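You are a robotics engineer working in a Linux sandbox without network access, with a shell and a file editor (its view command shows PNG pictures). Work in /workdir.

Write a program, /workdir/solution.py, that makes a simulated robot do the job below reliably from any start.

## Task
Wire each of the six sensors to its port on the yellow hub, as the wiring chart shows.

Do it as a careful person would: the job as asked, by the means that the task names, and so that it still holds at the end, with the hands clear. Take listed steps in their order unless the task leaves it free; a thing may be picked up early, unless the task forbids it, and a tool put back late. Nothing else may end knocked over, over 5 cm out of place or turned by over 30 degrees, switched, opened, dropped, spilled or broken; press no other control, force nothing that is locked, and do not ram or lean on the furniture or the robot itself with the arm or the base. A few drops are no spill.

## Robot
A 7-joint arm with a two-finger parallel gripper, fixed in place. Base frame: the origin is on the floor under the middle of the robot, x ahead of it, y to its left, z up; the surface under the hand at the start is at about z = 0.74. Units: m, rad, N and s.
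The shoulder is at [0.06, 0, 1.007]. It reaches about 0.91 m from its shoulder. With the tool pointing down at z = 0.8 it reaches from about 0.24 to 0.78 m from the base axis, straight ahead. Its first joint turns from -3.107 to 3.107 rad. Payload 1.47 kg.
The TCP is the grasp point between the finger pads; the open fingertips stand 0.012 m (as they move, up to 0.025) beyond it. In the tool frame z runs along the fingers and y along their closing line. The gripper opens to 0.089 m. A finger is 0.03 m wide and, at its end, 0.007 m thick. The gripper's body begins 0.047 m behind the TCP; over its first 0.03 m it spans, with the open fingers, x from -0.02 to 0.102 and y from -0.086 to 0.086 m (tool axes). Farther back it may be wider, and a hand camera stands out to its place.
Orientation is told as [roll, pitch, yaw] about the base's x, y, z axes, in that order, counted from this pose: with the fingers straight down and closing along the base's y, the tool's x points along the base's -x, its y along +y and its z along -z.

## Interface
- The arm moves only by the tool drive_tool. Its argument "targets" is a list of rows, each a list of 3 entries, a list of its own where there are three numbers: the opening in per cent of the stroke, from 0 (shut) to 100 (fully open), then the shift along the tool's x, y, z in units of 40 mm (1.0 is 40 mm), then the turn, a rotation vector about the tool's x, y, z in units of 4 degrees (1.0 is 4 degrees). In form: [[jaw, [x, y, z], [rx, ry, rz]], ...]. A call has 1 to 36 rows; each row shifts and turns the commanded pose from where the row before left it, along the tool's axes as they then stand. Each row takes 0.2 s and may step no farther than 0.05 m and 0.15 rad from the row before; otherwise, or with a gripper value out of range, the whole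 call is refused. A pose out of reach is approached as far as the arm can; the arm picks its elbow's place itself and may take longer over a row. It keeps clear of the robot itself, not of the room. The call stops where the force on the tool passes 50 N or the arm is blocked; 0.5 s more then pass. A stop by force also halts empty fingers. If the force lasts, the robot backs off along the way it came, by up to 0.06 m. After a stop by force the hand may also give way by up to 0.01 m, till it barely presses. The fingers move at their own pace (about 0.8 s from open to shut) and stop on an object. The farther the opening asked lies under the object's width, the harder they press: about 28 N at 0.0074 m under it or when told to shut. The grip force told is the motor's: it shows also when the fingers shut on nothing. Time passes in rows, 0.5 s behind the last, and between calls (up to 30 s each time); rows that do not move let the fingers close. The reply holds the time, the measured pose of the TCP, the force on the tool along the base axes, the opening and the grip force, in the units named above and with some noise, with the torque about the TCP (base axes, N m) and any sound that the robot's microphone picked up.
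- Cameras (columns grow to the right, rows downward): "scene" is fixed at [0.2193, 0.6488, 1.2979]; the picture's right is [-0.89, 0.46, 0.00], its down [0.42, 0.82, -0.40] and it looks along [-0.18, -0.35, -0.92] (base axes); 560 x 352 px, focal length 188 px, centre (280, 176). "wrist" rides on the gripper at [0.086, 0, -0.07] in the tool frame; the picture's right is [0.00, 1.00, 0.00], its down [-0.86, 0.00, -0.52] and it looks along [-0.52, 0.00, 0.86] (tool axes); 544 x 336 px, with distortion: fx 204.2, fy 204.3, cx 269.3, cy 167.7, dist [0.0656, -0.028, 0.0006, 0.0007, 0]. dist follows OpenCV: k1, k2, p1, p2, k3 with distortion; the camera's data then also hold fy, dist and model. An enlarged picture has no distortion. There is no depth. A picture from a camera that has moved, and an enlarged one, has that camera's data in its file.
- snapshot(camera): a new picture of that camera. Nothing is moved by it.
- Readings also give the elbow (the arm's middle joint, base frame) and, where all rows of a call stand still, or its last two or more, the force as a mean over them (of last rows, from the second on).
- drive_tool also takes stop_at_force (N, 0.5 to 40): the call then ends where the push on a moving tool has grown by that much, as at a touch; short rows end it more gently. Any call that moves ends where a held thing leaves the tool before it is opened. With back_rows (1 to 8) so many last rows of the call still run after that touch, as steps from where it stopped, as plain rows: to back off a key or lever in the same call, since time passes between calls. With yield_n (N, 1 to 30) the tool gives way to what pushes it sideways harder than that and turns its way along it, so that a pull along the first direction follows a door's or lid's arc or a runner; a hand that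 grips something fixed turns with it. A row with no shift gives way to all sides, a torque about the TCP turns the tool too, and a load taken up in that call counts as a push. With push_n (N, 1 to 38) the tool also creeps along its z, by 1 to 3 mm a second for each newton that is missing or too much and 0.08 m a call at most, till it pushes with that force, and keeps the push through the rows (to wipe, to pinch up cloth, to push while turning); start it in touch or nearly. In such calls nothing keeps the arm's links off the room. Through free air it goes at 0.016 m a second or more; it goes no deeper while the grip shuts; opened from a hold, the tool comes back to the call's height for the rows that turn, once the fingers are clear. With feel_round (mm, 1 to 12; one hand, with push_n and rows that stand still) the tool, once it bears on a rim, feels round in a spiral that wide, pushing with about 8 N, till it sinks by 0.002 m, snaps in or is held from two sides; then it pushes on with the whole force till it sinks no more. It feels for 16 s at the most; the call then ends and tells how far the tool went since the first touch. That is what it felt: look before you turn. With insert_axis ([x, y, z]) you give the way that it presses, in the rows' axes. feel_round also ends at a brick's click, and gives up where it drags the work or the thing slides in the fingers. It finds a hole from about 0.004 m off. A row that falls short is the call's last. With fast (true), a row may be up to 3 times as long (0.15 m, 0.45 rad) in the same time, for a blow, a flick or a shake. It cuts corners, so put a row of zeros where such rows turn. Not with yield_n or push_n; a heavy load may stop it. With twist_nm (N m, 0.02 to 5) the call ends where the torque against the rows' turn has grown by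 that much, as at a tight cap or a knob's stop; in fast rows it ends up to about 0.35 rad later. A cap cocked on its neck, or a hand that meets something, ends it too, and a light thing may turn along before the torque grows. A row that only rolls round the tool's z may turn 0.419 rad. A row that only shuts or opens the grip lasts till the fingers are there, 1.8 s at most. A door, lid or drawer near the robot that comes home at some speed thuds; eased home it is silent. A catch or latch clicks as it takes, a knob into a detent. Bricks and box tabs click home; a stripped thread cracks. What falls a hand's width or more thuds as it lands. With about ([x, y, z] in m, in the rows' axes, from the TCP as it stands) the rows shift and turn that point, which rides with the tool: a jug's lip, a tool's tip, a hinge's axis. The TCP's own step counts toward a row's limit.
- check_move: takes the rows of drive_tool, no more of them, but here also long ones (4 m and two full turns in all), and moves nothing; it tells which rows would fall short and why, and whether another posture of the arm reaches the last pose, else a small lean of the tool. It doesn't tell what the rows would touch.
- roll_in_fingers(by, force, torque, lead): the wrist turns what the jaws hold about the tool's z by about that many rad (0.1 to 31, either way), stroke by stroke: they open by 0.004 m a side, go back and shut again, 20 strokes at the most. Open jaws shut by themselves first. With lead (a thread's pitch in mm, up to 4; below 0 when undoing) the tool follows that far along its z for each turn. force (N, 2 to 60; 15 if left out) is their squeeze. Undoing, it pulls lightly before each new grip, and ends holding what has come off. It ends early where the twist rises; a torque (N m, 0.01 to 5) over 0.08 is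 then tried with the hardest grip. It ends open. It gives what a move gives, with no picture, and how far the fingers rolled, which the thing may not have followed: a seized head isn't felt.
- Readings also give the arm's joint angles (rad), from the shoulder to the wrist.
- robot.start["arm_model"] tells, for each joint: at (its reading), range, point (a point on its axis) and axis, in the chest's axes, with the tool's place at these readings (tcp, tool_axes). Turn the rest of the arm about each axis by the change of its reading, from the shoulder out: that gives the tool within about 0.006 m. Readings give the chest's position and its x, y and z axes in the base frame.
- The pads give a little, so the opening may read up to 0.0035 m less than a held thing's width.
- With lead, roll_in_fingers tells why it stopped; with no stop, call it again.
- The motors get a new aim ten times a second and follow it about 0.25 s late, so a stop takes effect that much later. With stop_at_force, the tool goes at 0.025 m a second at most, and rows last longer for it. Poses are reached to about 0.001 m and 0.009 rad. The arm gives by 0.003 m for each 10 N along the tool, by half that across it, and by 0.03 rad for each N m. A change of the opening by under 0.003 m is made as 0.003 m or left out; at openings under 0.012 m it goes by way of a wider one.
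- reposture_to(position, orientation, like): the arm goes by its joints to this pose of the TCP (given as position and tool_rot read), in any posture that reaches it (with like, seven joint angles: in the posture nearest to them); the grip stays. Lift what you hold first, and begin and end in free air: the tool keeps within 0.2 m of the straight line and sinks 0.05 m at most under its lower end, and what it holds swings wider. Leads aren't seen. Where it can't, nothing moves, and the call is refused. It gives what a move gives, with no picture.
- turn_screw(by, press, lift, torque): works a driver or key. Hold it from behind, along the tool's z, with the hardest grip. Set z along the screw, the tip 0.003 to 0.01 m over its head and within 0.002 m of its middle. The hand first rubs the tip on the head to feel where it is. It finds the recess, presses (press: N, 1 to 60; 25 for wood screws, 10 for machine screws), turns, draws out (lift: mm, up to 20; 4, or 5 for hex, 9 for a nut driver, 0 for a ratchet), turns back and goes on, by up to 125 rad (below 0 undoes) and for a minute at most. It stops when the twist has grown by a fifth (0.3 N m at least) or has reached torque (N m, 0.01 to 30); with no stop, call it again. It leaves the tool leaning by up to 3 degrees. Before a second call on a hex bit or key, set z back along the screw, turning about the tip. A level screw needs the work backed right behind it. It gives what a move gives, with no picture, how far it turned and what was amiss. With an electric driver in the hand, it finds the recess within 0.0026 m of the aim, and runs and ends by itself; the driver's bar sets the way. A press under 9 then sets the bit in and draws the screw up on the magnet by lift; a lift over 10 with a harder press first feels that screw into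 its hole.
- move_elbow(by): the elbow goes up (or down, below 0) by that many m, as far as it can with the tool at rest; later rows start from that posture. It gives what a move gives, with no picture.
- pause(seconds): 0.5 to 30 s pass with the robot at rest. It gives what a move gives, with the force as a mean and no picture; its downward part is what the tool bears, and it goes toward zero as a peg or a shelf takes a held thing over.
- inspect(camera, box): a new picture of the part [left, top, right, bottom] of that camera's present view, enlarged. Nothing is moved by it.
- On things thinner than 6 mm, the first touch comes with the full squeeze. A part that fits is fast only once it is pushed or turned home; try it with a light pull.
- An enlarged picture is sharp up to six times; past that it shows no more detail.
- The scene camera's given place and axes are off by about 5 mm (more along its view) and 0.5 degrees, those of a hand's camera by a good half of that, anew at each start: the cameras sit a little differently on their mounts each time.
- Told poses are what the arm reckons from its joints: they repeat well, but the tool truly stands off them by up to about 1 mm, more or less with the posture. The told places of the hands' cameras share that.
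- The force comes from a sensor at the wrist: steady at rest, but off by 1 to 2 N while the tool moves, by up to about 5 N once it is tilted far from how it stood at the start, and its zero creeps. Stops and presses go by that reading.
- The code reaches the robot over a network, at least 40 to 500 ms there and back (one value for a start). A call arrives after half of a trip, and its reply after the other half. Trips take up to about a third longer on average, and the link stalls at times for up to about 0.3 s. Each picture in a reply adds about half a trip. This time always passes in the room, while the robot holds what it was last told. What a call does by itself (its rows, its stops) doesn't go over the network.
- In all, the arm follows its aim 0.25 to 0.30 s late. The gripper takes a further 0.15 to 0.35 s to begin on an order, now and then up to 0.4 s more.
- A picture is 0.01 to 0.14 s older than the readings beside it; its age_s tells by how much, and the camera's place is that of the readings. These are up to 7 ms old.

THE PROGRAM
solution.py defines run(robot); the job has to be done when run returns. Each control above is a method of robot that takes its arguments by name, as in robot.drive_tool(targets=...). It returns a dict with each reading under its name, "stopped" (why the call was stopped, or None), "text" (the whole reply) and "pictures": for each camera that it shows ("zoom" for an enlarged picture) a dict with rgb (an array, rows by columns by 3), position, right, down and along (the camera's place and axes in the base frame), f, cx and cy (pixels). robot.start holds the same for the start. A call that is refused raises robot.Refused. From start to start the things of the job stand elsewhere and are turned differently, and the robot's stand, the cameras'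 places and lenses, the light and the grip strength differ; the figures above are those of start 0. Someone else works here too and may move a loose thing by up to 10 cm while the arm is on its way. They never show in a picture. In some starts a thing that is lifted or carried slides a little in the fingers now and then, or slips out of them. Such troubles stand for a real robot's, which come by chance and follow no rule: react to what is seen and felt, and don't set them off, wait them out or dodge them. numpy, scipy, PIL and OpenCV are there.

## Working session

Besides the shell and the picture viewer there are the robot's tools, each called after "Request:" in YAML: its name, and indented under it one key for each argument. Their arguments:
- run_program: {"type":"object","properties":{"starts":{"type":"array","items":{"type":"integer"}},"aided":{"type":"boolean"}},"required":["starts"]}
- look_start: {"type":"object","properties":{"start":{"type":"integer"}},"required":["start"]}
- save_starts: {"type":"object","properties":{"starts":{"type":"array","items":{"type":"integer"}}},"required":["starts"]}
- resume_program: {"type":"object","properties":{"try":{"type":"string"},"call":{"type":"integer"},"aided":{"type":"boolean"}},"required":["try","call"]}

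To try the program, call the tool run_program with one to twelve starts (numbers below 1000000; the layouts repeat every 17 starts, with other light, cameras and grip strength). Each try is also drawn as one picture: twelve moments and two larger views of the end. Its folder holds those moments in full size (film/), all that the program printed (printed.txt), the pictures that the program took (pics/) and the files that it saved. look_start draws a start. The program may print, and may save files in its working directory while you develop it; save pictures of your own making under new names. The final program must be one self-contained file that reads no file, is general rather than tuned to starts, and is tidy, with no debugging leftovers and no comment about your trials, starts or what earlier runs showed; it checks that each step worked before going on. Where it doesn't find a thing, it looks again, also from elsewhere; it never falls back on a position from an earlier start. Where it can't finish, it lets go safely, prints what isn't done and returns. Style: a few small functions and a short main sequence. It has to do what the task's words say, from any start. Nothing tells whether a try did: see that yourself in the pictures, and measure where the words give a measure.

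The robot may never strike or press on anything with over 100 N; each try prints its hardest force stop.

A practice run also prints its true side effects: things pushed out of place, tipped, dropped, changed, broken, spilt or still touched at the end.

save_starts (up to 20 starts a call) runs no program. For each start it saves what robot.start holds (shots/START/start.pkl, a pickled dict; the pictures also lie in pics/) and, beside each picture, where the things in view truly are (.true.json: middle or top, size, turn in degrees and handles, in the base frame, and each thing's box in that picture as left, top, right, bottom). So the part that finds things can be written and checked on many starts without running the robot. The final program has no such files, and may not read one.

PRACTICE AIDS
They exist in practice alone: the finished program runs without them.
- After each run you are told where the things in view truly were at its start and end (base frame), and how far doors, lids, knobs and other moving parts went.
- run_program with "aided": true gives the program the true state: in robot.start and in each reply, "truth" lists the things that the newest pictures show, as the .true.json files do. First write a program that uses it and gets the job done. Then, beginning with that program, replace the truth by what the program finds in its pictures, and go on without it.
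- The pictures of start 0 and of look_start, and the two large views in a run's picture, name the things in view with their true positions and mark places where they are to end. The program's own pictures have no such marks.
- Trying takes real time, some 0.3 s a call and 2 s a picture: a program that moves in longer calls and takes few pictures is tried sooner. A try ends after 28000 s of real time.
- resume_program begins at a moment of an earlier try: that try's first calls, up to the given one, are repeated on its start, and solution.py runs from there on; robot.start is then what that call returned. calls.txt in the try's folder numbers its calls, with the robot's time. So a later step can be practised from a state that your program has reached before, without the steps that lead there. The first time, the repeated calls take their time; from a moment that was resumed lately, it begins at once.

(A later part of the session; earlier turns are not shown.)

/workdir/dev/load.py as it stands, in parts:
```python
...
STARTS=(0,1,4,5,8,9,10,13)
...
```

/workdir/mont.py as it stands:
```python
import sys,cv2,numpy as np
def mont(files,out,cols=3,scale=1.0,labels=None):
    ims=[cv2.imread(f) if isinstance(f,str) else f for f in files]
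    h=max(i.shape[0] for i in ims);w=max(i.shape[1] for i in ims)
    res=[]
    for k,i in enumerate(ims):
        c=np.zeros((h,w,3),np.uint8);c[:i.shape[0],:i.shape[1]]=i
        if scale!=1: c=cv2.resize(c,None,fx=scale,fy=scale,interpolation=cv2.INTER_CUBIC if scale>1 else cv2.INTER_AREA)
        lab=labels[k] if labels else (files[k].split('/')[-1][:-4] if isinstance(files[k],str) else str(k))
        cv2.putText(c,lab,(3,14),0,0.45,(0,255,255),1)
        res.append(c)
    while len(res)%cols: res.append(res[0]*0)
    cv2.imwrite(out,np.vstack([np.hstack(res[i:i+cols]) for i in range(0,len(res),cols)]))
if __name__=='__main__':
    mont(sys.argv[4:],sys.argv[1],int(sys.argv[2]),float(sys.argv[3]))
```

```bash
cd /workdir; ls; wc -l src/*.py dev/*.py; cat src/a_core.py src/b_model.py src/c_arm.py
```

```text
__pycache__
dev
mont.py
pics
runs
shots
solution.py
src
start0
v
   94 src/a_core.py
   67 src/b_model.py
  133 src/c_arm.py
  208 src/d_view.py
  212 src/e_plug.py
   87 dev/base.py
   15 dev/e1.py
   21 dev/e2.py
   22 dev/e3.py
   25 dev/e4.py
   37 dev/load.py
   39 dev/off.py
  960 total
"""Wire the six sensors to the hub's ports, as the wiring chart shows."""
import itertools

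import cv2
import numpy as np
from scipy.spatial.transform import Rotation

MM = 1e-3
EX, EY, EZ = np.eye(3)
DOWN = np.diag([-1.0, 1.0, -1.0])


# ---------------------------------------------------------------- geometry

def unit(v):
    v = np.asarray(v, float)
    return v / np.maximum(np.linalg.norm(v, axis=-1, keepdims=True), 1e-12)


def norm(v):
    return np.linalg.norm(v, axis=-1)


def turn(vector):
    return cv2.Rodrigues(np.asarray(vector, float))[0]


def turn_vector(matrix):
    return Rotation.from_matrix(matrix).as_rotvec()


def angle_between(a, b):
    return np.arccos(np.clip(np.sum(unit(a) * unit(b), -1), -1, 1))


def axes_from(z, x):
    """Right-handed axes (columns) with the given z, and x as near to the given one as can be."""
    z = unit(z)
    x = unit(x - z * (z @ x))
    return np.array([x, np.cross(z, x), z]).T


def grid(*ranges):
    return np.stack(np.meshgrid(*ranges, indexing="ij"), -1).reshape(-1, len(ranges))


class Pose:
    """A place p and axes R (columns); calling it maps local points to the outer frame."""

    def __init__(self, p, R):
        self.p, self.R = np.array(p, float), np.array(R, float)

    def __call__(self, points):
        return np.asarray(points) @ self.R.T + self.p

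    def __matmul__(self, other):
        return Pose(self(other.p), self.R @ other.R)

    def local(self, points):
        return (np.asarray(points) - self.p) @ self.R

    def inverse(self):
        return Pose(-self.p @ self.R, self.R.T)

    def moved(self, shift):
        return Pose(self.p + shift, self.R)

    def turned(self, vector, about):
        Q = turn(vector)
        return Pose(about + Q @ (self.p - about), Q @ self.R)

    def nudged(self, six):
        return Pose(self.p + six[:3], turn(six[3:]) @ self.R)


def box_distance(points, boxes):
    """Signed distance of points to the nearest of some boxes [low corner, high corner]."""
    best = np.full(points.shape[:-1], np.inf)
    for low, high in boxes:
        out = np.maximum(low - points, points - high)
        best = np.minimum(best, norm(np.maximum(out, 0)) + np.minimum(out.max(-1), 0))
    return best


def boxes_hide(eye, points, boxes):
    """Whether a box lies on the line from the eye to each point."""
    step = points - eye
    step = 1 / np.where(np.abs(step) < 1e-9, 1e-9, step)
    hidden = np.zeros(points.shape[:-1], bool)
    for low, high in boxes:
        a, b = (low - eye) * step, (high - eye) * step
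        enter, leave = np.minimum(a, b).max(-1), np.maximum(a, b).min(-1)
        hidden |= (enter < leave) & (enter < 1) & (leave > 0)
    return hidden


# ---------------------------------------------------------------- shapes of the things
# Board frame: on the table under the hub's middle and under the row of sockets;
# x points from the sockets to the parking strip, z up.

TABLE_Z = 0.74
TOP = 46 * MM
STRIP_TOP = 20.5 * MM
PORTS = np.array([[0, y, 46] for y in (92.5, 55.5, 18.5, -18.5, -55.5, -92.5)]) * MM
SENSORS = np.array([[0, y, 46] for y in (275, 215, 155, -155, -215, -275)]) * MM
SOCKETS = np.vstack([PORTS, SENSORS])
HOLES = np.array([[75, side * y, 20.5] for side in (-1, 1) for y in (23, 77, 123, 177, 223, 277)]) * MM
RING_RADIUS, BORE_RADIUS, HOLE_RADIUS = 8.65 * MM, 3.1 * MM, 7.65 * MM
HOLE_DEPTH = 17 * MM
BLOCKS = np.array([[[-50, -115, -9], [20, 115, 46]],
                   [[-45, 128, -9], [20, 302, 46]],
                   [[-45, -302, -9], [20, -128, 46]],
                   [[-70, -315, -9], [30, 315, 5]],
                   [[63, -293, -9], [87, 293, 20.5]]]) * MM
FITTINGS = np.array([[[-80, 128, -9], [-45, 302, 44]],
                     [[-82, -302, -9], [-45, -128, 40]],
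                     [[-30, -334, -9], [-10, 334, 6]],
                     [[65, -312, -9], [85, 312, 6]]]) * MM
TABLE = np.array([[[-2, -2, -1], [2, 2, 0]]], float)
SOLIDS = np.vstack([BLOCKS, FITTINGS, TABLE])

# Plug frame: where the axes of the body and the boot meet; z away from the pin, x along the boot.
# Each part is (axis, outline as [place along the axis, radius]).
BODY = (2, np.array([[-15, 6.0], [-13.5, 6.95], [6, 6.95], [7.5, 5.8]]) * MM)
BOOT = (0, np.array([[0, 5.95], [11, 5.95], [14.5, 4.95], [17.5, 4.05], [20, 3.0]]) * MM)
COLLAR = (2, np.array([[-26, 6.25], [-15, 6.25]]) * MM)
PIN = (2, np.array([[-35, 0.8], [-33, 2.5], [-26, 2.5]]) * MM)
PIN_TIP = np.array([0, 0, -35]) * MM
BOOT_END = np.array([20, 0, 0]) * MM
SEATED = 26 * MM
CORD_RADIUS = 2 * MM
CORD_LENGTH = 0.29

# Tool frame.
TIP_Z = 25.3 * MM
PAD_HALF = 15.5 * MM
FULL_OPENING = 0.089
WRIST_CAMERA = np.array([0.086, 0, -0.07])


def finger_boxes(opening):
    """Plates, backings and knuckles of both fingers, in the tool frame."""
    drop = 13.0 * max(0.0, (opening - 0.025) / 0.064) ** 1.9
    half = opening / MM / 2
    right = np.array([[[-15.5, half, -15], [15.5, half + 7, 25.3]],
                      [[-8.5, half + 7, -15], [8.5, half + 14, 17]],
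                      [[-14, half + 2, -48], [14, half + 17, -15]],
                      [[-8, half + 17, -48], [8, half + 33, -27]]]) - [0, 0, drop]
    left = right[:, ::-1] * [0, -1, 0] + right * [1, 0, 1]
    return np.vstack([right, left]) * MM


def hand_boxes(opening):
    """The whole hand with its camera, in the tool frame."""
    link = 57 + opening / MM / 3
    fixed = np.array([[[-8, -link, -65], [8, link, -37]],
                      [[-25, -51, -80], [25, 51, -47]],
                      [[-38, -52, -210], [38, 52, -80]],
                      [[-60, -19, -122], [-30, 19, -78]],
                      [[30, -22, -135], [112, 22, -60]]]) * MM
    return np.vstack([finger_boxes(opening), fixed])


# ---------------------------------------------------------------- the arm

class Setback(Exception):
    """A step did not work; the scene has to be looked at anew."""


class Kinematics:
    """Joint model of the arm, used to keep to poses that it reaches with its elbow up."""

    FREE = [0, 1, 3, 4, 5, 6]

    def __init__(self, start):
        model, chest = start["arm_model"], np.array(start["chest position"])
        self.at = np.array(model["at"])
        self.points = np.array(model["point"]) + chest
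        self.axes = unit(model["axis"])
        self.tool = Pose(model["tcp"] + chest, Rotation.from_matrix(np.array(model["tool_axes"]).T).as_matrix())

    def forward(self, joints):
        R, t, points, axes = np.eye(3), np.zeros(3), [], []
        for point, axis, angle in zip(self.points, self.axes, joints - self.at):
            points.append(R @ point + t)
            axes.append(R @ axis)
            Q = turn(axis * angle)
            t, R = t + R @ (point - Q @ point), R @ Q
        return Pose(t, R) @ self.tool, np.array(points), np.array(axes)

    def solve(self, goal, joints):
        joints = np.array(joints, float)
        for _ in range(30):
            pose, points, axes = self.forward(joints)
            error = np.r_[goal.p - pose.p, 0.3 * cv2.Rodrigues(goal.R @ pose.R.T)[0].ravel()]
            if norm(error) < 3e-4:
                return joints
            J = np.vstack([np.cross(axes, pose.p - points).T, 0.3 * axes.T])[:, self.FREE]
            step = J.T @ np.linalg.solve(J @ J.T + 1e-4 * np.eye(6), error)
            joints[self.FREE] += step * min(1, 0.5 / np.abs(step).max())
        return None

    def posture(self, goal):
        """Elbow-up joint angles for a pose, or None where there are no comfortable ones."""
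        wrist = goal.p - 0.25 * goal.R[:, 2] - self.points[0]
        heading = np.arctan2(wrist[1], wrist[0])
        roll = (heading - split_tilt(goal.R)[1]) % (2 * np.pi) - np.pi
        joints = self.solve(goal, [heading, 0.4, 0, 1.6, 0, 1.2, roll])
        if joints is None:
            return None
        joints[6] = (joints[6] + np.pi) % (2 * np.pi) - np.pi
        return joints if self.comfortable(joints) else None

    @staticmethod
    def comfortable(joints):
        return 0.55 < joints[3] < 2.85 and abs(joints[4]) < 2.2 and 0.15 < joints[5] < 2.7 and abs(joints[6]) < 2.8


def split_tilt(R):
    """A tool orientation as a level turn vector (its lean) and a heading about the vertical."""
    lean = unit(np.cross(-EZ, R[:, 2])) * angle_between(-EZ, R[:, 2])
    upright = turn(-lean) @ R @ DOWN
    return lean, np.arctan2(upright[1, 0], upright[0, 0])


def join_tilt(lean, heading):
    return turn(lean) @ turn(EZ * heading) @ DOWN


class Arm:
    """Moves the tool along poses given in the base frame."""

    def __init__(self, robot):
        self.robot = robot
        self.model = Kinematics(robot.start)
        self.note(robot.start)
        self.jaw = min(self.opening, FULL_OPENING)

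    def note(self, reply):
        self.reply = reply
        self.pose = Pose(reply["position"], Rotation.from_euler("xyz", reply["tool_rot"]).as_matrix() @ DOWN)
        self.joints = np.array(reply["joint angles"])
        self.opening = reply["opening"]
        self.force = np.array(reply["ft_force"])
        return reply

    def rows(self, poses, step):
        rows, last, jaw = [], self.pose, 100 * self.jaw / FULL_OPENING
        for pose in poses:
            spin, shift = turn_vector(last.R.T @ pose.R), pose.p - last.p
            count = int(max(1, np.ceil(norm(shift) / step), np.ceil(norm(spin) / 0.145)))
            for k in range(count):
                R = last.R @ turn(spin * k / count)
                rows.append([jaw, (shift @ R / count / 0.04).tolist(), (spin / count / np.radians(4)).tolist()])
            last = pose
        return rows

    def drive(self, rows, **options):
        """Run rows; True if they all ran."""
        for k in range(0, len(rows), 36):
            if self.note(self.robot.drive_tool(targets=rows[k:k + 36], **options))["stopped"]:
                return False
        return True

    def move(self, *poses, step=0.04, **options):
        return self.drive(self.rows(poses, step), **options)

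    def wait(self, count=2, **options):
        return self.drive(self.rows([self.pose] * count, 1), **options)

    def grip(self, opening):
        self.jaw = float(np.clip(opening, 0, FULL_OPENING))
        self.wait(1)

    def swing(self, start, goal, start_roll):
        """Poses from start to goal that turn the way round that the last joint allows."""
        end = self.model.posture(goal)
        (lean0, heading0), (lean1, heading1) = split_tilt(start.R), split_tilt(goal.R)
        sweep = (heading1 - heading0 + np.pi) % (2 * np.pi) - np.pi
        if end is not None:
            sweep += 2 * np.pi * np.round((start_roll - end[6] - sweep) / (2 * np.pi))
        count = int(max(1, np.ceil(np.hypot(sweep, norm(lean1 - lean0)) / 0.135), np.ceil(norm(goal.p - start.p) / 0.04)))
        return [Pose(start.p + (goal.p - start.p) * s, join_tilt(lean0 + (lean1 - lean0) * s, heading0 + sweep * s))
                for s in np.arange(1, count + 1) / count]

    def travel(self, goal, height, **options):
        """Go to a pose by way of the given height."""
        start = self.pose.moved(EZ * max(0, height - self.pose.p[2]))
        above = goal.moved(EZ * max(0, height - goal.p[2]))
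        return self.move(start, *self.swing(start, above, self.joints[6]), goal, **options)

    def raise_elbow(self):
        if abs(self.joints[2]) > 0.45:
            self.note(self.robot.move_elbow(by=0.2))
```

```bash
cd /workdir; cat src/d_view.py src/e_plug.py; cat dev/load.py dev/e4.py dev/build.sh
```

```text
# ---------------------------------------------------------------- pictures

class View:
    """An undistorted picture with its camera, and the hand as it stood then."""

    def __init__(self, picture, hand=None, opening=0.0):
        self.rgb = picture["rgb"]
        self.f, self.centre = picture["f"], np.array([picture["cx"], picture["cy"]])
        axes = np.array([picture["right"], picture["down"], picture["along"]]).T
        self.told = self.camera = Pose(picture["position"], Rotation.from_matrix(axes).as_matrix())
        self.hand, self.opening = hand, opening
        self.cache = {}

    def correct(self, mount):
        self.camera = self.told @ mount
        return self

    def project(self, points):
        local = self.camera.local(points)
        return self.centre + self.f * local[..., :2] / np.maximum(local[..., 2:], 1e-3)

    def rays(self, pixels):
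        flat = (np.asarray(pixels) - self.centre) / self.f
        return unit(np.concatenate([flat, np.ones(flat.shape[:-1] + (1,))], -1)) @ self.camera.R.T

    def pixel_size(self, points):
        return self.camera.local(points)[..., 2] / self.f

    def shows(self, points, margin=0):
        pixels = self.project(points)
        return ((pixels >= margin) & (pixels <= np.array(self.rgb.shape[1::-1]) - 1 - margin)).all(-1)

    def sample(self, image, points):
        """Values of an image of this view at some points in space."""
        pixels = self.project(points).astype(np.float32).reshape(-1, 2)
        count = len(pixels)
        pixels = np.resize(pixels, (-(-count // 1024), 1024, 2))
        values = cv2.remap(image, pixels, None, cv2.INTER_LINEAR, borderMode=cv2.BORDER_REPLICATE)
        return values.reshape((-1,) + image.shape[2:])[:count].reshape(np.shape(points)[:-1] + image.shape[2:])

    def behind_fingers(self, points):
        if self.hand is None:
            return np.zeros(np.shape(points)[:-1], bool)
        boxes = finger_boxes(self.opening) + np.array([[-MM], [MM]])
        return boxes_hide(self.hand.local(self.camera.p), self.hand.local(points), boxes)

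    def sees(self, points, board):
        """Whether points are in the picture and hidden neither by the board nor by the fingers."""
        behind_board = boxes_hide(board.local(self.camera.p), board.local(points), BLOCKS + np.array([[MM], [-MM]]))
        return self.shows(points) & ~behind_board & ~self.behind_fingers(points)

    def smooth(self):
        if "smooth" not in self.cache:
            self.cache["smooth"] = cv2.GaussianBlur(self.rgb.astype(np.float32), (0, 0), 0.7)
        return self.cache["smooth"]


class Eyes:
    """Takes enlarged pictures with the wrist camera, corrected for how it truly sits on the hand."""

    def __init__(self, robot, arm):
        self.robot, self.arm = robot, arm
        self.lens = robot.start["pictures"]["wrist"]
        start = View(self.lens)
        self.seat = arm.pose.inverse() @ start.told
        self.mount = Pose(np.zeros(3), np.eye(3))

    def look_at(self, point, zoom):
        lens, size = self.lens, np.array(self.lens["rgb"].shape[1::-1])
        local = (self.arm.pose @ self.seat @ self.mount).local(point)
        flat = local[:2] / max(local[2], 1e-3)
        square = min(flat @ flat, 2.0)
        k1, k2 = lens.get("dist", [0, 0])[:2]
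        pixel = np.array([lens["cx"], lens["cy"]]) + lens["f"] * flat * (1 + k1 * square + k2 * square ** 2)
        half = size / zoom / 2
        pixel = np.clip(pixel, half, size - half)
        reply = self.robot.inspect(camera="wrist", box=np.r_[pixel - half, pixel + half].tolist())
        return View(reply["pictures"]["zoom"], self.arm.pose, self.arm.opening).correct(self.mount)

    def pose_for(self, eye, heading, pitch):
        """The tool pose that puts the camera at eye; at pitch 0 the tool points straight down."""
        R = turn(EZ * heading) @ DOWN @ turn(EY * pitch)
        return Pose(eye - R @ self.seat.p, R)


def colour_terms(rgb):
    """Hue on the red-to-yellow scale (0 red, 1 yellow), warm saturation and brightness."""
    red, green, blue = np.moveaxis(rgb, -1, 0)
    return (green - blue) / np.maximum(red - blue, 1), (red - blue) / (red + 12), rgb.mean(-1)


# ---------------------------------------------------------------- the board

def board_pose(x, y, z, heading):
    return Pose([x, y, z], turn(EZ * heading))


def find_board(view):
    """Rough pose of the board: a yellow hub with labels, dark sensors at both ends, a light strip beside it."""
    hue, warm, light = colour_terms(view.smooth())
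    yellow = ((hue > 0.45) & (hue < 0.95) & (warm > 0.4)).astype(np.float32)
    level = np.log(light + 10).astype(np.float32)
    pale = np.where(yellow > 0, 0, np.clip(level - np.median(level), -0.7, 0.7)).astype(np.float32)
    hub = grid([-46, -12, 14], np.linspace(-110, 110, 12), [46]) * MM
    sensors = grid([-12, 14], np.r_[-295:-130:15, 135:300:15], [46]) * MM
    labels = np.vstack([SOCKETS, SENSORS + EY * 0.018, SENSORS - EY * 0.018]) - EX * 0.021
    strip = grid([67, 83], np.linspace(-285, 285, 16), [20]) * MM
    around = grid([48, 102], np.linspace(-285, 285, 16), [8]) * MM
    beyond = np.vstack([sensors, around])

    def score(states):
        def mean(image, points):
            c, s = np.cos(states[:, 2:]), np.sin(states[:, 2:])
            world = np.stack([states[:, :1] + c * points[:, 0] - s * points[:, 1],
                              states[:, 1:2] + s * points[:, 0] + c * points[:, 1],
                              TABLE_Z + points[:, 2] + 0 * c], -1)
            return (view.sample(image, world) * view.shows(world)).mean(1)
        return (2 * mean(yellow, hub) - 2 * mean(yellow, beyond) + mean(pale, labels) - mean(pale, sensors)
                + mean(pale, strip) - mean(pale, around))

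    places = grid(np.arange(-0.9, 0.95, 0.012), np.arange(-0.9, 0.95, 0.012), [TABLE_Z + TOP])
    blurred = cv2.dilate(yellow, np.ones((5, 5)))
    places = places[view.shows(places) & (view.sample(blurred, places) > 0.5) & (norm(places[:, :2]) < 0.95)]
    if not len(places):
        return None, 0.0
    best = []
    for heading in np.radians(np.arange(0, 360, 4)):
        states = np.c_[places[:, :2], np.full(len(places), heading)]
        scores = score(states)
        best.append((scores.max(), states[scores.argmax()]))
    states = np.array([state for _, state in sorted(best, key=lambda b: -b[0])[:4]])
    for scale in (1, 0.3):
        steps = np.arange(-4, 5) * scale
        states = (states[:, None] + grid(steps * 3 * MM, steps * 3 * MM, steps * 0.01)).reshape(-1, 3)
        scores = score(states)
        states = states[[scores.argmax()]]
    x, y, heading = states[0]
    return board_pose(x, y, TABLE_Z, heading), scores.max()


def find_circle(view, centre, radius, search):
    """Pixel of the middle of a level circle that lies within search of centre, or None."""
    cell = 0.25 * MM
    size, reach = int((radius + search + MM) / cell), int(search / cell)
    steps = np.arange(-size, size + 1) * cell
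    patch = view.sample(view.smooth(), centre + grid(steps, steps, [0]).reshape(len(steps), -1, 3))
    slope_x, slope_y = np.gradient(cv2.GaussianBlur(np.log(patch + 15), (0, 0), 1.0), axis=(0, 1))
    edges = []
    for angle in np.arange(32) * np.pi / 16:
        c, s = np.float32(np.cos(angle)), np.float32(np.sin(angle))
        at = (float(size + radius / cell * s), float(size + radius / cell * c))
        radial = cv2.getRectSubPix(slope_x * c + slope_y * s, (2 * reach + 1,) * 2, at)
        edges.append(norm(radial))
    total = np.sqrt(edges).mean(0)
    i, j = np.unravel_index(total.argmax(), total.shape)
    if min(i, j) == 0 or max(i, j) == 2 * reach or np.percentile(np.array(edges)[:, i, j], 20) < 0.02:
        return None
    offset = [i - reach + peak_offset(total[i - 1:i + 2, j]), j - reach + peak_offset(total[i, j - 1:j + 2]), 0]
    return view.project(centre + np.array(offset) * cell)


def peak_offset(three):
    return 0.5 * (three[0] - three[2]) / min(three[0] - 2 * three[1] + three[2], -1e-9)


def robust_fit(residuals, values, scale, rounds=8):
    """Gauss-Newton fit that gives outliers little weight."""
    values = np.array(values, float)
    for _ in range(rounds):
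        r = residuals(values)
        J = np.array([(residuals(values + step) - r) / 1e-5 for step in np.eye(len(values)) * 1e-5]).T
        weight = 1 / np.sqrt(1 + (r / scale) ** 2)
        values -= np.linalg.lstsq(J * weight[:, None], r * weight, rcond=None)[0]
    return values


def calibrate(views, board):
    """Fit the board's pose and the camera's seat on the hand to the sockets and holes in the views."""
    marks = [(p, RING_RADIUS) for p in SOCKETS] + [(p, HOLE_RADIUS) for p in HOLES]

    def poses(values):
        return board.nudged(values[:6]), Pose(values[6:9], turn(values[9:]))

    def errors(values):
        fitted, mount = poses(values)
        return np.vstack([(view.correct(mount).project(fitted(points)) - pixels) * view.pixel_size(fitted(points))[:, None]
                          for view, points, pixels in found])

    values, prior = np.zeros(12), np.repeat([0.002, 0.005, 0.03, 0.02], 3)
    for search, scale in ((9 * MM, 1.5 * MM), (3 * MM, 0.4 * MM)):
        fitted, mount = poses(values)
        found = []
        for view in views:
            view.correct(mount)
            seen = [(p, find_circle(view, fitted(p), radius, search)) for p, radius in marks
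                    if view.shows(fitted(p), (radius + search) / view.pixel_size(fitted(p))) and view.sees(fitted(p) + EZ * MM, fitted)]
            seen = [(p, pixel) for p, pixel in seen if pixel is not None]
            if seen:
                found.append((view, np.array([p for p, _ in seen]), np.array([pixel for _, pixel in seen])))
        if sum(len(points) for _, points, _ in found) < 20:
            raise Setback("too few sockets seen")
        values = robust_fit(lambda v: np.r_[errors(v).ravel(), v * prior], values, scale)
    misfit = np.median(norm(errors(values)))
    if misfit > 0.7 * MM:
        raise Setback("the sockets do not fit the board")
    return poses(values) + (misfit,)


# ---------------------------------------------------------------- finding plugs

class Orange:
    """The orange of a view: its depth from the edge in pixels, its outline, and the bare table around it."""

    def __init__(self, view):
        rgb = view.smooth()
        hue, warm, _ = colour_terms(rgb)
        redness = rgb[..., 0] - rgb[..., 1]
        tinted = (hue > 0.33 * warm - 0.10) & (hue < 0.45) & (warm > 0.2)
        core = cv2.morphologyEx((tinted & (warm > 0.42) & (redness > 18)).astype(np.uint8), cv2.MORPH_OPEN, np.ones((3, 3)))
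        level = cv2.dilate(redness * core, np.ones((5, 5)))
        share = np.where(level > 0, redness / np.maximum(level, 1), 0) * ((hue > 0.33 * warm - 0.13) & (hue < 0.5))
        fine = (cv2.resize(share.astype(np.float32), None, fx=2, fy=2) > 0.52).astype(np.uint8)
        fine |= cv2.resize(cv2.erode(core, np.ones((3, 3))), None, fx=2, fy=2, interpolation=cv2.INTER_NEAREST)
        signed = (cv2.distanceTransform(fine, cv2.DIST_L2, 5) - cv2.distanceTransform(1 - fine, cv2.DIST_L2, 5)) / 2
        self.depth = np.clip(cv2.resize(signed, None, fx=0.5, fy=0.5, interpolation=cv2.INTER_AREA), -99, 99)
        contours = [c[::2, 0] for c in cv2.findContours(fine, cv2.RETR_LIST, cv2.CHAIN_APPROX_NONE)[0] if len(c) > 16]
        pixels = np.vstack(contours + [np.zeros((0, 2))]) / 2 - 0.25
        pixels = pixels[((pixels > 1) & (pixels < np.array(rgb.shape[1::-1]) - 2)).all(1)]
        self.outline = pixels
        self.table = ((rgb[..., 2] > 1.08 * rgb[..., 0] + 3) & (rgb[..., 1] > rgb[..., 0] + 2)
                      & (rgb[..., 2] > 0.95 * rgb[..., 1]) & (rgb[..., 2] > 30)).astype(np.float32)

    @staticmethod
    def of(view):
        if "orange" not in view.cache:
            view.cache["orange"] = Orange(view)
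        return view.cache["orange"]


FAN = np.arange(24) * np.pi / 12


def silhouette(plug, eyes, rays, parts=(BODY, BOOT)):
    """How far rays pass outside the plug, and the slope of that by the plug's shift and turn."""
    best, slopes = np.full(len(rays), np.inf), np.zeros((len(rays), 6))
    every, offset = np.arange(len(rays)), eyes - plug.p
    for index, outline in parts:
        axis = plug.R[:, index]
        across = unit(np.cross(rays, axis))
        along = np.cross(rays, across)
        lift = np.outer(along @ axis, np.sin(FAN))
        support = lift[..., None] * outline[:, 0] + np.sqrt(np.maximum(1 - lift ** 2, 0))[..., None] * outline[:, 1]
        gaps = np.outer((across * offset).sum(1), np.cos(FAN)) + np.outer((along * offset).sum(1), np.sin(FAN)) - support.max(2)
        k = gaps.argmax(1)
        normal = across * np.cos(FAN[k, None]) + along * np.sin(FAN[k, None])
        height, radius = outline[support[every, k].argmax(1)].T
        touch = height[:, None] * axis + radius[:, None] * unit(normal - np.outer(normal @ axis, axis))
        nearer = gaps[every, k] < best
        best[nearer] = gaps[every, k][nearer]
        slopes[nearer] = -np.c_[normal, np.cross(touch, normal)][nearer]
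    return best, slopes


def outline_rays(views, centre, count, others=()):
    """Rays through the orange outline round a place, without those that belong to other plugs."""
    eyes, rays = [np.zeros((0, 3))], [np.zeros((0, 3))]
    for view in views:
        pixels = Orange.of(view).outline
        pixels = pixels[norm(pixels - view.project(centre)) * view.pixel_size(centre) < 27 * MM]
        pixels = pixels[::max(1, len(pixels) // count)]
        rays.append(view.rays(pixels))
        eyes.append(np.tile(view.camera.p, (len(pixels), 1)))
    eyes, rays = np.vstack(eyes), np.vstack(rays)
    for other in others:
        if norm(other.p - centre) < 0.08:
            free = silhouette(other, eyes, rays)[0] > MM
            eyes, rays = eyes[free], rays[free]
    return eyes, rays


def fit_plug(plug, eyes, rays, scales):
    for scale in scales:
        gaps, slopes = silhouette(plug, eyes, rays)
        weight = 1 / (1 + (gaps / np.where(gaps > 0, 1.5 * scale, scale)) ** 2) ** 2
        normal = slopes.T @ (slopes * weight[:, None]) + np.diag([0.1] * 3 + [3e-5] * 3)
        plug = plug.nudged(-1.3 * np.linalg.solve(normal, slopes.T @ (gaps * weight)))
    return plug


def part_distance(points, parts):
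    """Rough distance of points in the plug's frame from some of its parts."""
    best = np.inf
    for index, outline in parts:
        along = points[..., index]
        radial = np.sqrt(np.maximum((points ** 2).sum(-1) - along ** 2, 0)) - np.interp(along, *outline.T)
        beyond = np.maximum(outline[0, 0] - along, along - outline[-1, 0])
        best = np.minimum(best, np.hypot(np.maximum(radial, 0), np.maximum(beyond, 0)) + np.minimum(np.maximum(radial, beyond), 0))
    return best


def plug_skin(parts, spacing):
    """Points on the surface of parts of a plug."""
    points = []
    for index, outline in parts:
        for along in np.linspace(outline[0, 0], outline[-1, 0], int(np.ptp(outline[:, 0]) / spacing) + 2):
            radius = np.interp(along, *outline.T)
            angles = np.linspace(0, 2 * np.pi, max(4, int(2 * np.pi * radius / spacing)), endpoint=False)
            points.append(np.roll(np.c_[np.full(len(angles), along), radius * np.cos(angles), radius * np.sin(angles)], index, 1))
    return np.vstack(points)


ORANGE_SKIN = plug_skin((BODY, BOOT), 2.5 * MM) * 0.95
METAL_SKIN = plug_skin((COLLAR, PIN), 3 * MM) * [0.7, 0.7, 0.97]
PLUG_SKIN = plug_skin((BODY, BOOT, COLLAR, PIN), 2.5 * MM)
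PLUG_CORE = np.array([[0, 0, 1, 6.5], [0, 0, -5, 6.9], [0, 0, -10, 5], [7, 0, 0, 6], [12, 0, 0, 5.5], [16.5, 0, 0, 3.5]]) * MM
TURNS = Rotation.random(1500, random_state=0).as_matrix()


def plug_score(plug, views, board, eyes, rays):
    """How well a plug at this pose explains the views: about 1 for a clear one, under 0.3 for none."""
    gaps = silhouette(plug, eyes, rays)[0]
    outline = np.exp(-(gaps / (0.6 * MM)) ** 2).sum()
    seen = orange = bare = metal = 0.0
    for view in views:
        skin, shaft, look = plug(ORANGE_SKIN), plug(METAL_SKIN), Orange.of(view)
        visible = view.sees(skin, board)
        seen += visible.mean()
        orange += (visible & (view.sample(look.depth, skin) > -0.5)).mean()
        bare += (visible * view.sample(look.table, skin)).mean()
        metal += (view.sees(shaft, board) * view.sample(look.table, shaft)).mean()
    if seen < 1.2:
        return 0.0
    sunk = max(0.0, -box_distance(board.local(plug(ORANGE_SKIN)), SOLIDS[[0, 1, 2, 4, -1]]).min() - 1.5 * MM)
    sunk += max(0.0, -board.local(plug(PIN_TIP))[2])
    own = np.exp(-(np.maximum(gaps, 0) / (4 * MM)) ** 2).sum()
    return (0.6 * orange - 3 * bare - 0.3 * metal) / seen + 0.5 * outline / (own + 5) - sunk / (10 * MM)


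def plug_places(views, board):
    """Places that lie deep inside orange in most views that see them, the likeliest first."""
    places = []
    heights = board.p[2] + np.arange(4, 110, 1.5) * MM
    for view in views:
        depth = Orange.of(view).depth
        ridge = (depth >= cv2.dilate(depth, np.ones((5, 5))) - 0.25) & (depth * view.pixel_size(board.p) > 2.5 * MM)
        pixels = np.argwhere(ridge)[:, ::-1]
        pixels = pixels[np.unique(pixels // 5, axis=0, return_index=True)[1]]
        rays = view.rays(pixels)
        places.append(view.camera.p + rays[:, None] * ((heights - view.camera.p[2]) / rays[:, 2:])[..., None])
    places = np.vstack(places).reshape(-1, 3)
    places = places[box_distance(board.local(places), SOLIDS) > 2 * MM]
    total, count, eyes = np.zeros(len(places)), np.zeros(len(places)), []
    for view in views:
        visible = view.sees(places, board)
        depth = view.sample(Orange.of(view).depth, places) * view.pixel_size(places)
        total += visible * np.clip(depth / (6 * MM), -0.7, 1.1)
        count += visible
        eyes.append(visible[:, None] * unit(places - view.camera.p))
    spread = count - norm(np.sum(eyes, 0))
    score = np.where(spread > 0.01, total / (count + 0.5), 0)
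    order = np.argsort(-score)
    return places[order[score[order] > 0.25]]


def views_of(views, board, place, most=5):
    """The views that show a place best, one from each standpoint."""
    ranked = sorted((v for v in views if v.sees(place[None], board)[0]),
                    key=lambda v: (not v.shows(place, 20 * MM / v.pixel_size(place)), v.pixel_size(place)))
    chosen = []
    for view in ranked:
        if all(norm(view.camera.p - other.camera.p) > 0.01 for other in chosen):
            chosen.append(view)
    return chosen[:most]


def search_plug(views, board, place, others):
    """The best pose for a plug that has some part at this place, with its score."""
    cores = np.einsum("rij,kj->rki", TURNS, PLUG_CORE[:, :3])
    cores = cores[:, None] - cores[:, [0, 1, 3], None]
    misfit = 0
    for view in views:
        depth = view.sample(Orange.of(view).depth, place + cores) * view.pixel_size(place)
        misfit = misfit + np.clip(PLUG_CORE[:, 3] - depth, 0, 9 * MM).sum(-1)
    eyes, rays = outline_rays(views, place, 45, others)
    starts = []
    for r, k in zip(*np.unravel_index(np.argsort(misfit, axis=None)[:400], misfit.shape)):
        if len(starts) < 8 and all(np.trace(TURNS[r].T @ other.R) < 2.45 for other in starts):
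            starts.append(Pose(place - TURNS[r] @ PLUG_CORE[[0, 1, 3][k], :3], TURNS[r]))
    swapped = [Pose(s.p, s.R @ np.array([[0, 0, -1], [0, -1, 0], [-1, 0, 0]])) for s in starts[:2]]
    fits = [fit_plug(s, eyes, rays, np.array([3, 3, 2, 2, 1.5, 1.2, 1, 0.8, 0.8]) * MM) for s in starts + swapped]
    return refine_plug(max(fits, key=lambda fit: plug_score(fit, views, board, eyes, rays)), views, board, others)


def refine_plug(plug, views, board, others):
    eyes, rays = outline_rays(views, plug.p, 110, others)
    plug = fit_plug(plug, eyes, rays, np.array([1.5, 1, 1, 0.7, 0.7, 0.5, 0.5, 0.5]) * MM)
    return plug, plug_score(plug, views, board, eyes, rays)


def find_plugs(views, board):
    """Poses of all plugs in the views, with their scores."""
    places, found = plug_places(views, board), []
    for _ in range(40):
        if not len(places):
            break
        place, poses = places[0], [pose for pose, _ in found]
        chosen = views_of(views, board, place)
        fresh = [v for v in chosen if all(silhouette(p, v.camera.p[None], unit(place - v.camera.p)[None])[0][0] > 0 for p in poses)]
        if len(fresh) < 2:
            places = places[norm(places - place) > 5 * MM] if fresh else places[norm(places - place) > 8 * MM]
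            continue
        plug, score = search_plug(chosen, board, place, poses)
        if score > 0.45 and all(part_distance(p.local(plug(PLUG_CORE[:, :3])), (BODY, BOOT)).min() > MM for p in poses):
            found.append((plug, score))
            hits = sum(silhouette(plug, np.tile(v.camera.p, (len(places), 1)), unit(places - v.camera.p))[0] < MM for v in chosen)
            places = places[hits < max(2, len(chosen) - 1)]
        places = places[norm(places - place) > 6 * MM]
    return found
import glob,pickle,sys,time
sys.path.insert(0,'/workdir')
from mont import mont
for _f in sorted(glob.glob('/workdir/src/[a-y]_*.py')): exec(compile(open(_f).read(),_f,'exec'))
np.set_printoptions(precision=4,suppress=True,linewidth=170)
def dataset(s):
    import os
    d=pickle.load(open(f'/workdir/runs/006_start{s}/log.pkl','rb'))
    views=[View(p,Pose(*h),o) for p,h,o in d['views']]
    f=f'/workdir/dev/cal{s}.pkl'
    if not os.path.exists(f):
        b=Pose(*d['board']);b.p[2]=0.74
        import re
        src=open('/workdir/src/d_view.py').read();src=src[src.index('def calibrate'):];src=src[:src.index('return poses(values) + (misfit,)')]+'return poses(values) + (misfit,)\n'
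        src=re.sub(r'values, prior = .*','values, prior = np.zeros(12), np.array([.002,.002,30]+[.005]*3+[.03]*3+[.02]*3)',src)
        g=dict(globals());exec(src,g)
        B,M,e=g['calibrate'](views[:-1],b);pickle.dump(((B.p,B.R),(M.p,M.R)),open(f,'wb'));print(B.p,M.p,e)
    B,M=[Pose(*x) for x in pickle.load(open(f,'rb'))]
    return [v.correct(M) for v in views[:-1]],B,d['truth']
STARTS=(0,1,4,5,8,9,10,13)
def draw(view,plugs=(),cords=(),scale=1.0,pts=None):
    im=cv2.resize(view.rgb[:,:,::-1],None,fx=scale,fy=scale,interpolation=cv2.INTER_CUBIC)
    F=lambda P:np.round(((view.project(P)+.5)*scale-.5)*16).astype(np.int32)
    for k,p in enumerate(plugs):
        if not view.shows(p.p,-30): continue
        for part in (BODY,BOOT,COLLAR,PIN):
            cv2.polylines(im,[cv2.convexHull(F(p(plug_skin((part,),0.001))))],True,(0,255,0) if part in(BODY,BOOT) else (255,255,0),1,cv2.LINE_AA,4) if False else cv2.polylines(im,[cv2.convexHull(F(p(plug_skin((part,),0.001))))],True,(0,255,0) if part[1][0,1]<0.0061 and part is not PIN else (255,255,0),1,cv2.LINE_AA,4)
        cv2.putText(im,str(k),tuple((F(p.p)//16).tolist()),0,.4,(255,255,255))
    for c in cords:
        cv2.polylines(im,[F(c)],False,(255,255,0),1,cv2.LINE_AA,4)
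    if pts is not None:
        for q in F(pts): cv2.circle(im,tuple(q.tolist()),16,(255,0,255),-1,cv2.LINE_AA,4)
    return im
def truth_match(p,T):
    c=p([0.0065,0,-0.01375]);T=[t for t in T if 'plug' in t['name']]
    t=min(T,key=lambda t:norm(c-t['centre']))
    return (c-t['centre'])*1e3,t['tilt'],np.degrees(np.arccos(p.R[2,2]))
import pickle,time
def viewpoint(arm,eyes,board,eye,target,spin=0.0):
    base=np.arctan2(board.R[1,0],board.R[0,0])+np.pi+spin
    for pull in np.arange(0,0.2,0.025):
        e=eye-pull*unit(eye*[1,1,0])
        for h,pitch in itertools.product((0,0.5,-0.5),(0.3,0.15,0.45,0)):
            pose=eyes.pose_for(e,base+h,pitch)
            if arm.model.posture(pose) is not None: return pose
def run(robot):
    t0=time.time()
    arm=Arm(robot);eyes=Eyes(robot,arm);arm.grip(1)
    board,s=find_board(View(robot.start['pictures']['scene']))
    arm.travel(viewpoint(arm,eyes,board,board([0.1,0,0.38]),board.p),0.98)
    v0=eyes.look_at(board([0.05,0,0]),1.05);board,s2=find_board(v0)
    views=[];cal=[]
    for x,y,z,spin in ((.06,-.12,.3,0),(.06,-.36,.3,0),(.2,-.24,.28,0),(.2,0,.28,0),(.2,.24,.28,0),(.06,.36,.3,0),(.06,.12,.3,0),(.05,.1,.27,1.5),(.05,-.1,.27,-1.5)):
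        arm.travel(viewpoint(arm,eyes,board,board([x,y,z]),None,spin),0.93)
        if spin: cal+=[eyes.look_at(board([0.03,y-np.sign(y)*d,0.03]),2.2) for d in(0.0,0.13)]
        else: views+=[eyes.look_at(board([0.1,y+d,0]),1.9) for d in(-.12,.12)]
    B,M,e=calibrate(views+cal,board)
    print('%.1f %.1f'%(s,s2),(B.p-board.p).round(4),B.p.round(4),(M.p*1e3).round(1),'%.2f'%(e*1e3),arm.joints[2],'%.0f'%(time.time()-t0))
    truth=robot.inspect(camera='scene',box=[0,0,560,352]).get('truth')
    for v in views+cal+[v0]: v.cache={}
    P=lambda q:(q.p,q.R)
    pickle.dump(dict(views=[(dict(rgb=v.rgb,f=v.f,cx=v.centre[0],cy=v.centre[1],position=v.told.p,right=v.told.R[:,0],down=v.told.R[:,1],along=v.told.R[:,2]),P(v.hand),v.opening) for v in views+cal+[v0]],board=P(B),mount=P(M),truth=truth),open('log.pkl','wb'))
#!/bin/bash
cd /workdir; cat src/[a-y]_*.py "$@" > solution.py; python3 -m py_compile solution.py && wc -l solution.py
```

View /workdir/start0/pics/000_scene.png

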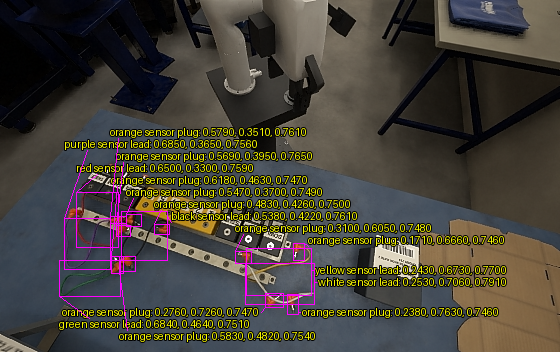

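```bash
cd /workdir; ls runs shots/0 shots/0/pics v | head -120; cat shots/0/pics/*scene*.true.json | head -c 3500; cat mont.py
```

```text
runs:
002_start0
003_start8
004_start3
005_start3
006_start0
006_start1
006_start10
006_start13
006_start4
006_start5
006_start8
006_start9

shots/0:
pics
start.pkl

shots/0/pics:
000_scene.json
000_scene.png
000_scene.true.json
000_wrist.json
000_wrist.png
000_wrist.true.json

v:
a.png
b.png
{"time_s": 0.0, "things": [{"name": "yellow sensor lead", "centre": [0.243, 0.673, 0.77], "corners": [[0.316, 0.655, 0.767], [0.29, 0.715, 0.746], [0.147, 0.688, 0.745], [0.148, 0.666, 0.743]], "top_z": 0.81, "box": [246, 248, 311, 295]}, {"name": "orange sensor plug", "centre": [0.276, 0.726, 0.747], "size": [0.014, 0.027, 0.042], "yaw": -86.0, "tilt": 90, "foot_top_z": [0.739, 0.754], "box": [265, 293, 283, 307]}, {"name": "orange sensor plug", "centre": [0.171, 0.666, 0.746], "size": [0.014, 0.027, 0.042], "yaw": 141.0, "tilt": 90, "foot_top_z": [0.737, 0.755], "box": [293, 243, 304, 260]}, {"name": "white sensor lead", "centre": [0.253, 0.706, 0.791], "corners": [[0.307, 0.627, 0.753], [0.19, 0.763, 0.755], [0.186, 0.762, 0.77], [0.305, 0.623, 0.752]], "top_z": 0.822, "box": [245, 263, 314, 304]}, {"name": "orange sensor plug", "centre": [0.31, 0.605, 0.748], "size": [0.014, 0.027, 0.042], "yaw": -123.0, "tilt": 90, "foot_top_z": [0.738, 0.759], "box": [235, 251, 251, 263]}, {"name": "orange sensor plug", "centre": [0.238, 0.763, 0.746], "size": [0.014, 0.027, 0.042], "yaw": 168.0, "tilt": 90, "foot_top_z": [0.737, 0.755], "box": [287, 294, 298, 314]}, {"name": "black sensor lead", "centre": [0.538, 0.422, 0.761], "corners": [[0.541, 0.347, 0.758], [0.592, 0.448, 0.751], [0.567, 0.473, 0.755], [0.462, 0.424, 0.757]], "top_z": 0.771, "box":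 [121, 211, 167, 260]}, {"name": "orange sensor plug", "centre": [0.483, 0.426, 0.75], "size": [0.014, 0.027, 0.042], "yaw": -132.0, "tilt": 90, "foot_top_z": [0.738, 0.762], "box": [154, 224, 169, 234]}, {"name": "orange sensor plug", "centre": [0.547, 0.37, 0.749], "size": [0.014, 0.027, 0.042], "yaw": 44.0, "tilt": 90, "foot_top_z": [0.738, 0.761], "box": [126, 214, 141, 226]}, {"name": "green sensor lead", "centre": [0.684, 0.464, 0.751], "corners": [[0.747, 0.446, 0.743], [0.749, 0.471, 0.746], [0.592, 0.467, 0.761], [0.592, 0.467, 0.761]], "top_z": 0.761, "box": [59, 260, 120, 296]}, {"name": "orange sensor plug", "centre": [0.583, 0.482, 0.754], "size": [0.014, 0.027, 0.042], "yaw": -119.0, "tilt": 48, "foot_top_z": [0.733, 0.775], "box": [119, 256, 135, 271]}, {"name": "orange sensor plug", "centre": [0.618, 0.463, 0.747], "size": [0.014, 0.027, 0.042], "yaw": 12.0, "tilt": 90, "foot_top_z": [0.739, 0.754], "box": [111, 256, 123, 273]}, {"name": "red sensor lead", "centre": [0.65, 0.33, 0.759], "corners": [[0.655, 0.224, 0.761], [0.616, 0.414, 0.757], [0.578, 0.404, 0.778], [0.638, 0.196, 0.754]], "top_z": 0.779, "box": [76, 192, 118, 247]}, {"name": "orange sensor plug", "centre": [0.569, 0.395, 0.765], "size": [0.014, 0.027, 0.042], "yaw": -45.0, "tilt": 0, "foot_top_z": [0.743, 0.786], "box": [116, 225, 130, 236]}, {"name": "purple sensor lead", "centre": [0.685, 0.365, 0.756], "corners": [[0.687, 0.295, 0.779], [0.734, 0.403, 0.742], [0.699, 0.419, 0.742], [0.588, 0.354, 0.777]], "top_z": 0.781, "box": [64, 218, 110, 269]}, {"name": "orange sensor plug", "centre": [0.579, 0.351, 0.761], "size": [0.014, 0.027, 0.042], "yaw": -119.0, "tilt": 32, "foot_top_z": [0.735, 0.786], "box": [110, 216, 126, 223]}]}import sys,cv2,numpy as np
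def mont(files,out,cols=3,scale=1.0,labels=None):
    ims=[cv2.imread(f) if isinstance(f,str) else f for f in files]
    h=max(i.shape[0] for i in ims);w=max(i.shape[1] for i in ims)
    res=[]
    for k,i in enumerate(ims):
        c=np.zeros((h,w,3),np.uint8);c[:i.shape[0],:i.shape[1]]=i
        if scale!=1: c=cv2.resize(c,None,fx=scale,fy=scale,interpolation=cv2.INTER_CUBIC if scale>1 else cv2.INTER_AREA)
        lab=labels[k] if labels else (files[k].split('/')[-1][:-4] if isinstance(files[k],str) else str(k))
        cv2.putText(c,lab,(3,14),0,0.45,(0,255,255),1)
        res.append(c)
    while len(res)%cols: res.append(res[0]*0)
    cv2.imwrite(out,np.vstack([np.hstack(res[i:i+cols]) for i in range(0,len(res),cols)]))
if __name__=='__main__':
    mont(sys.argv[4:],sys.argv[1],int(sys.argv[2]),float(sys.argv[3]))
```

```bash
cd /workdir; cat > dev/t1.py <<'E'
exec(open('/workdir/dev/load.py').read())
ims=[]
for s in STARTS:
    d=pickle.load(open(f'/workdir/runs/006_start{s}/log.pkl','rb'))
    ims.append(d['views'][-1][0]['rgb'][:,:,::-1].copy())
mont(ims,'v/a.png',3,1.15,[str(s) for s in STARTS])
E
python3 dev/t1.py
```

```text
(no output)
```

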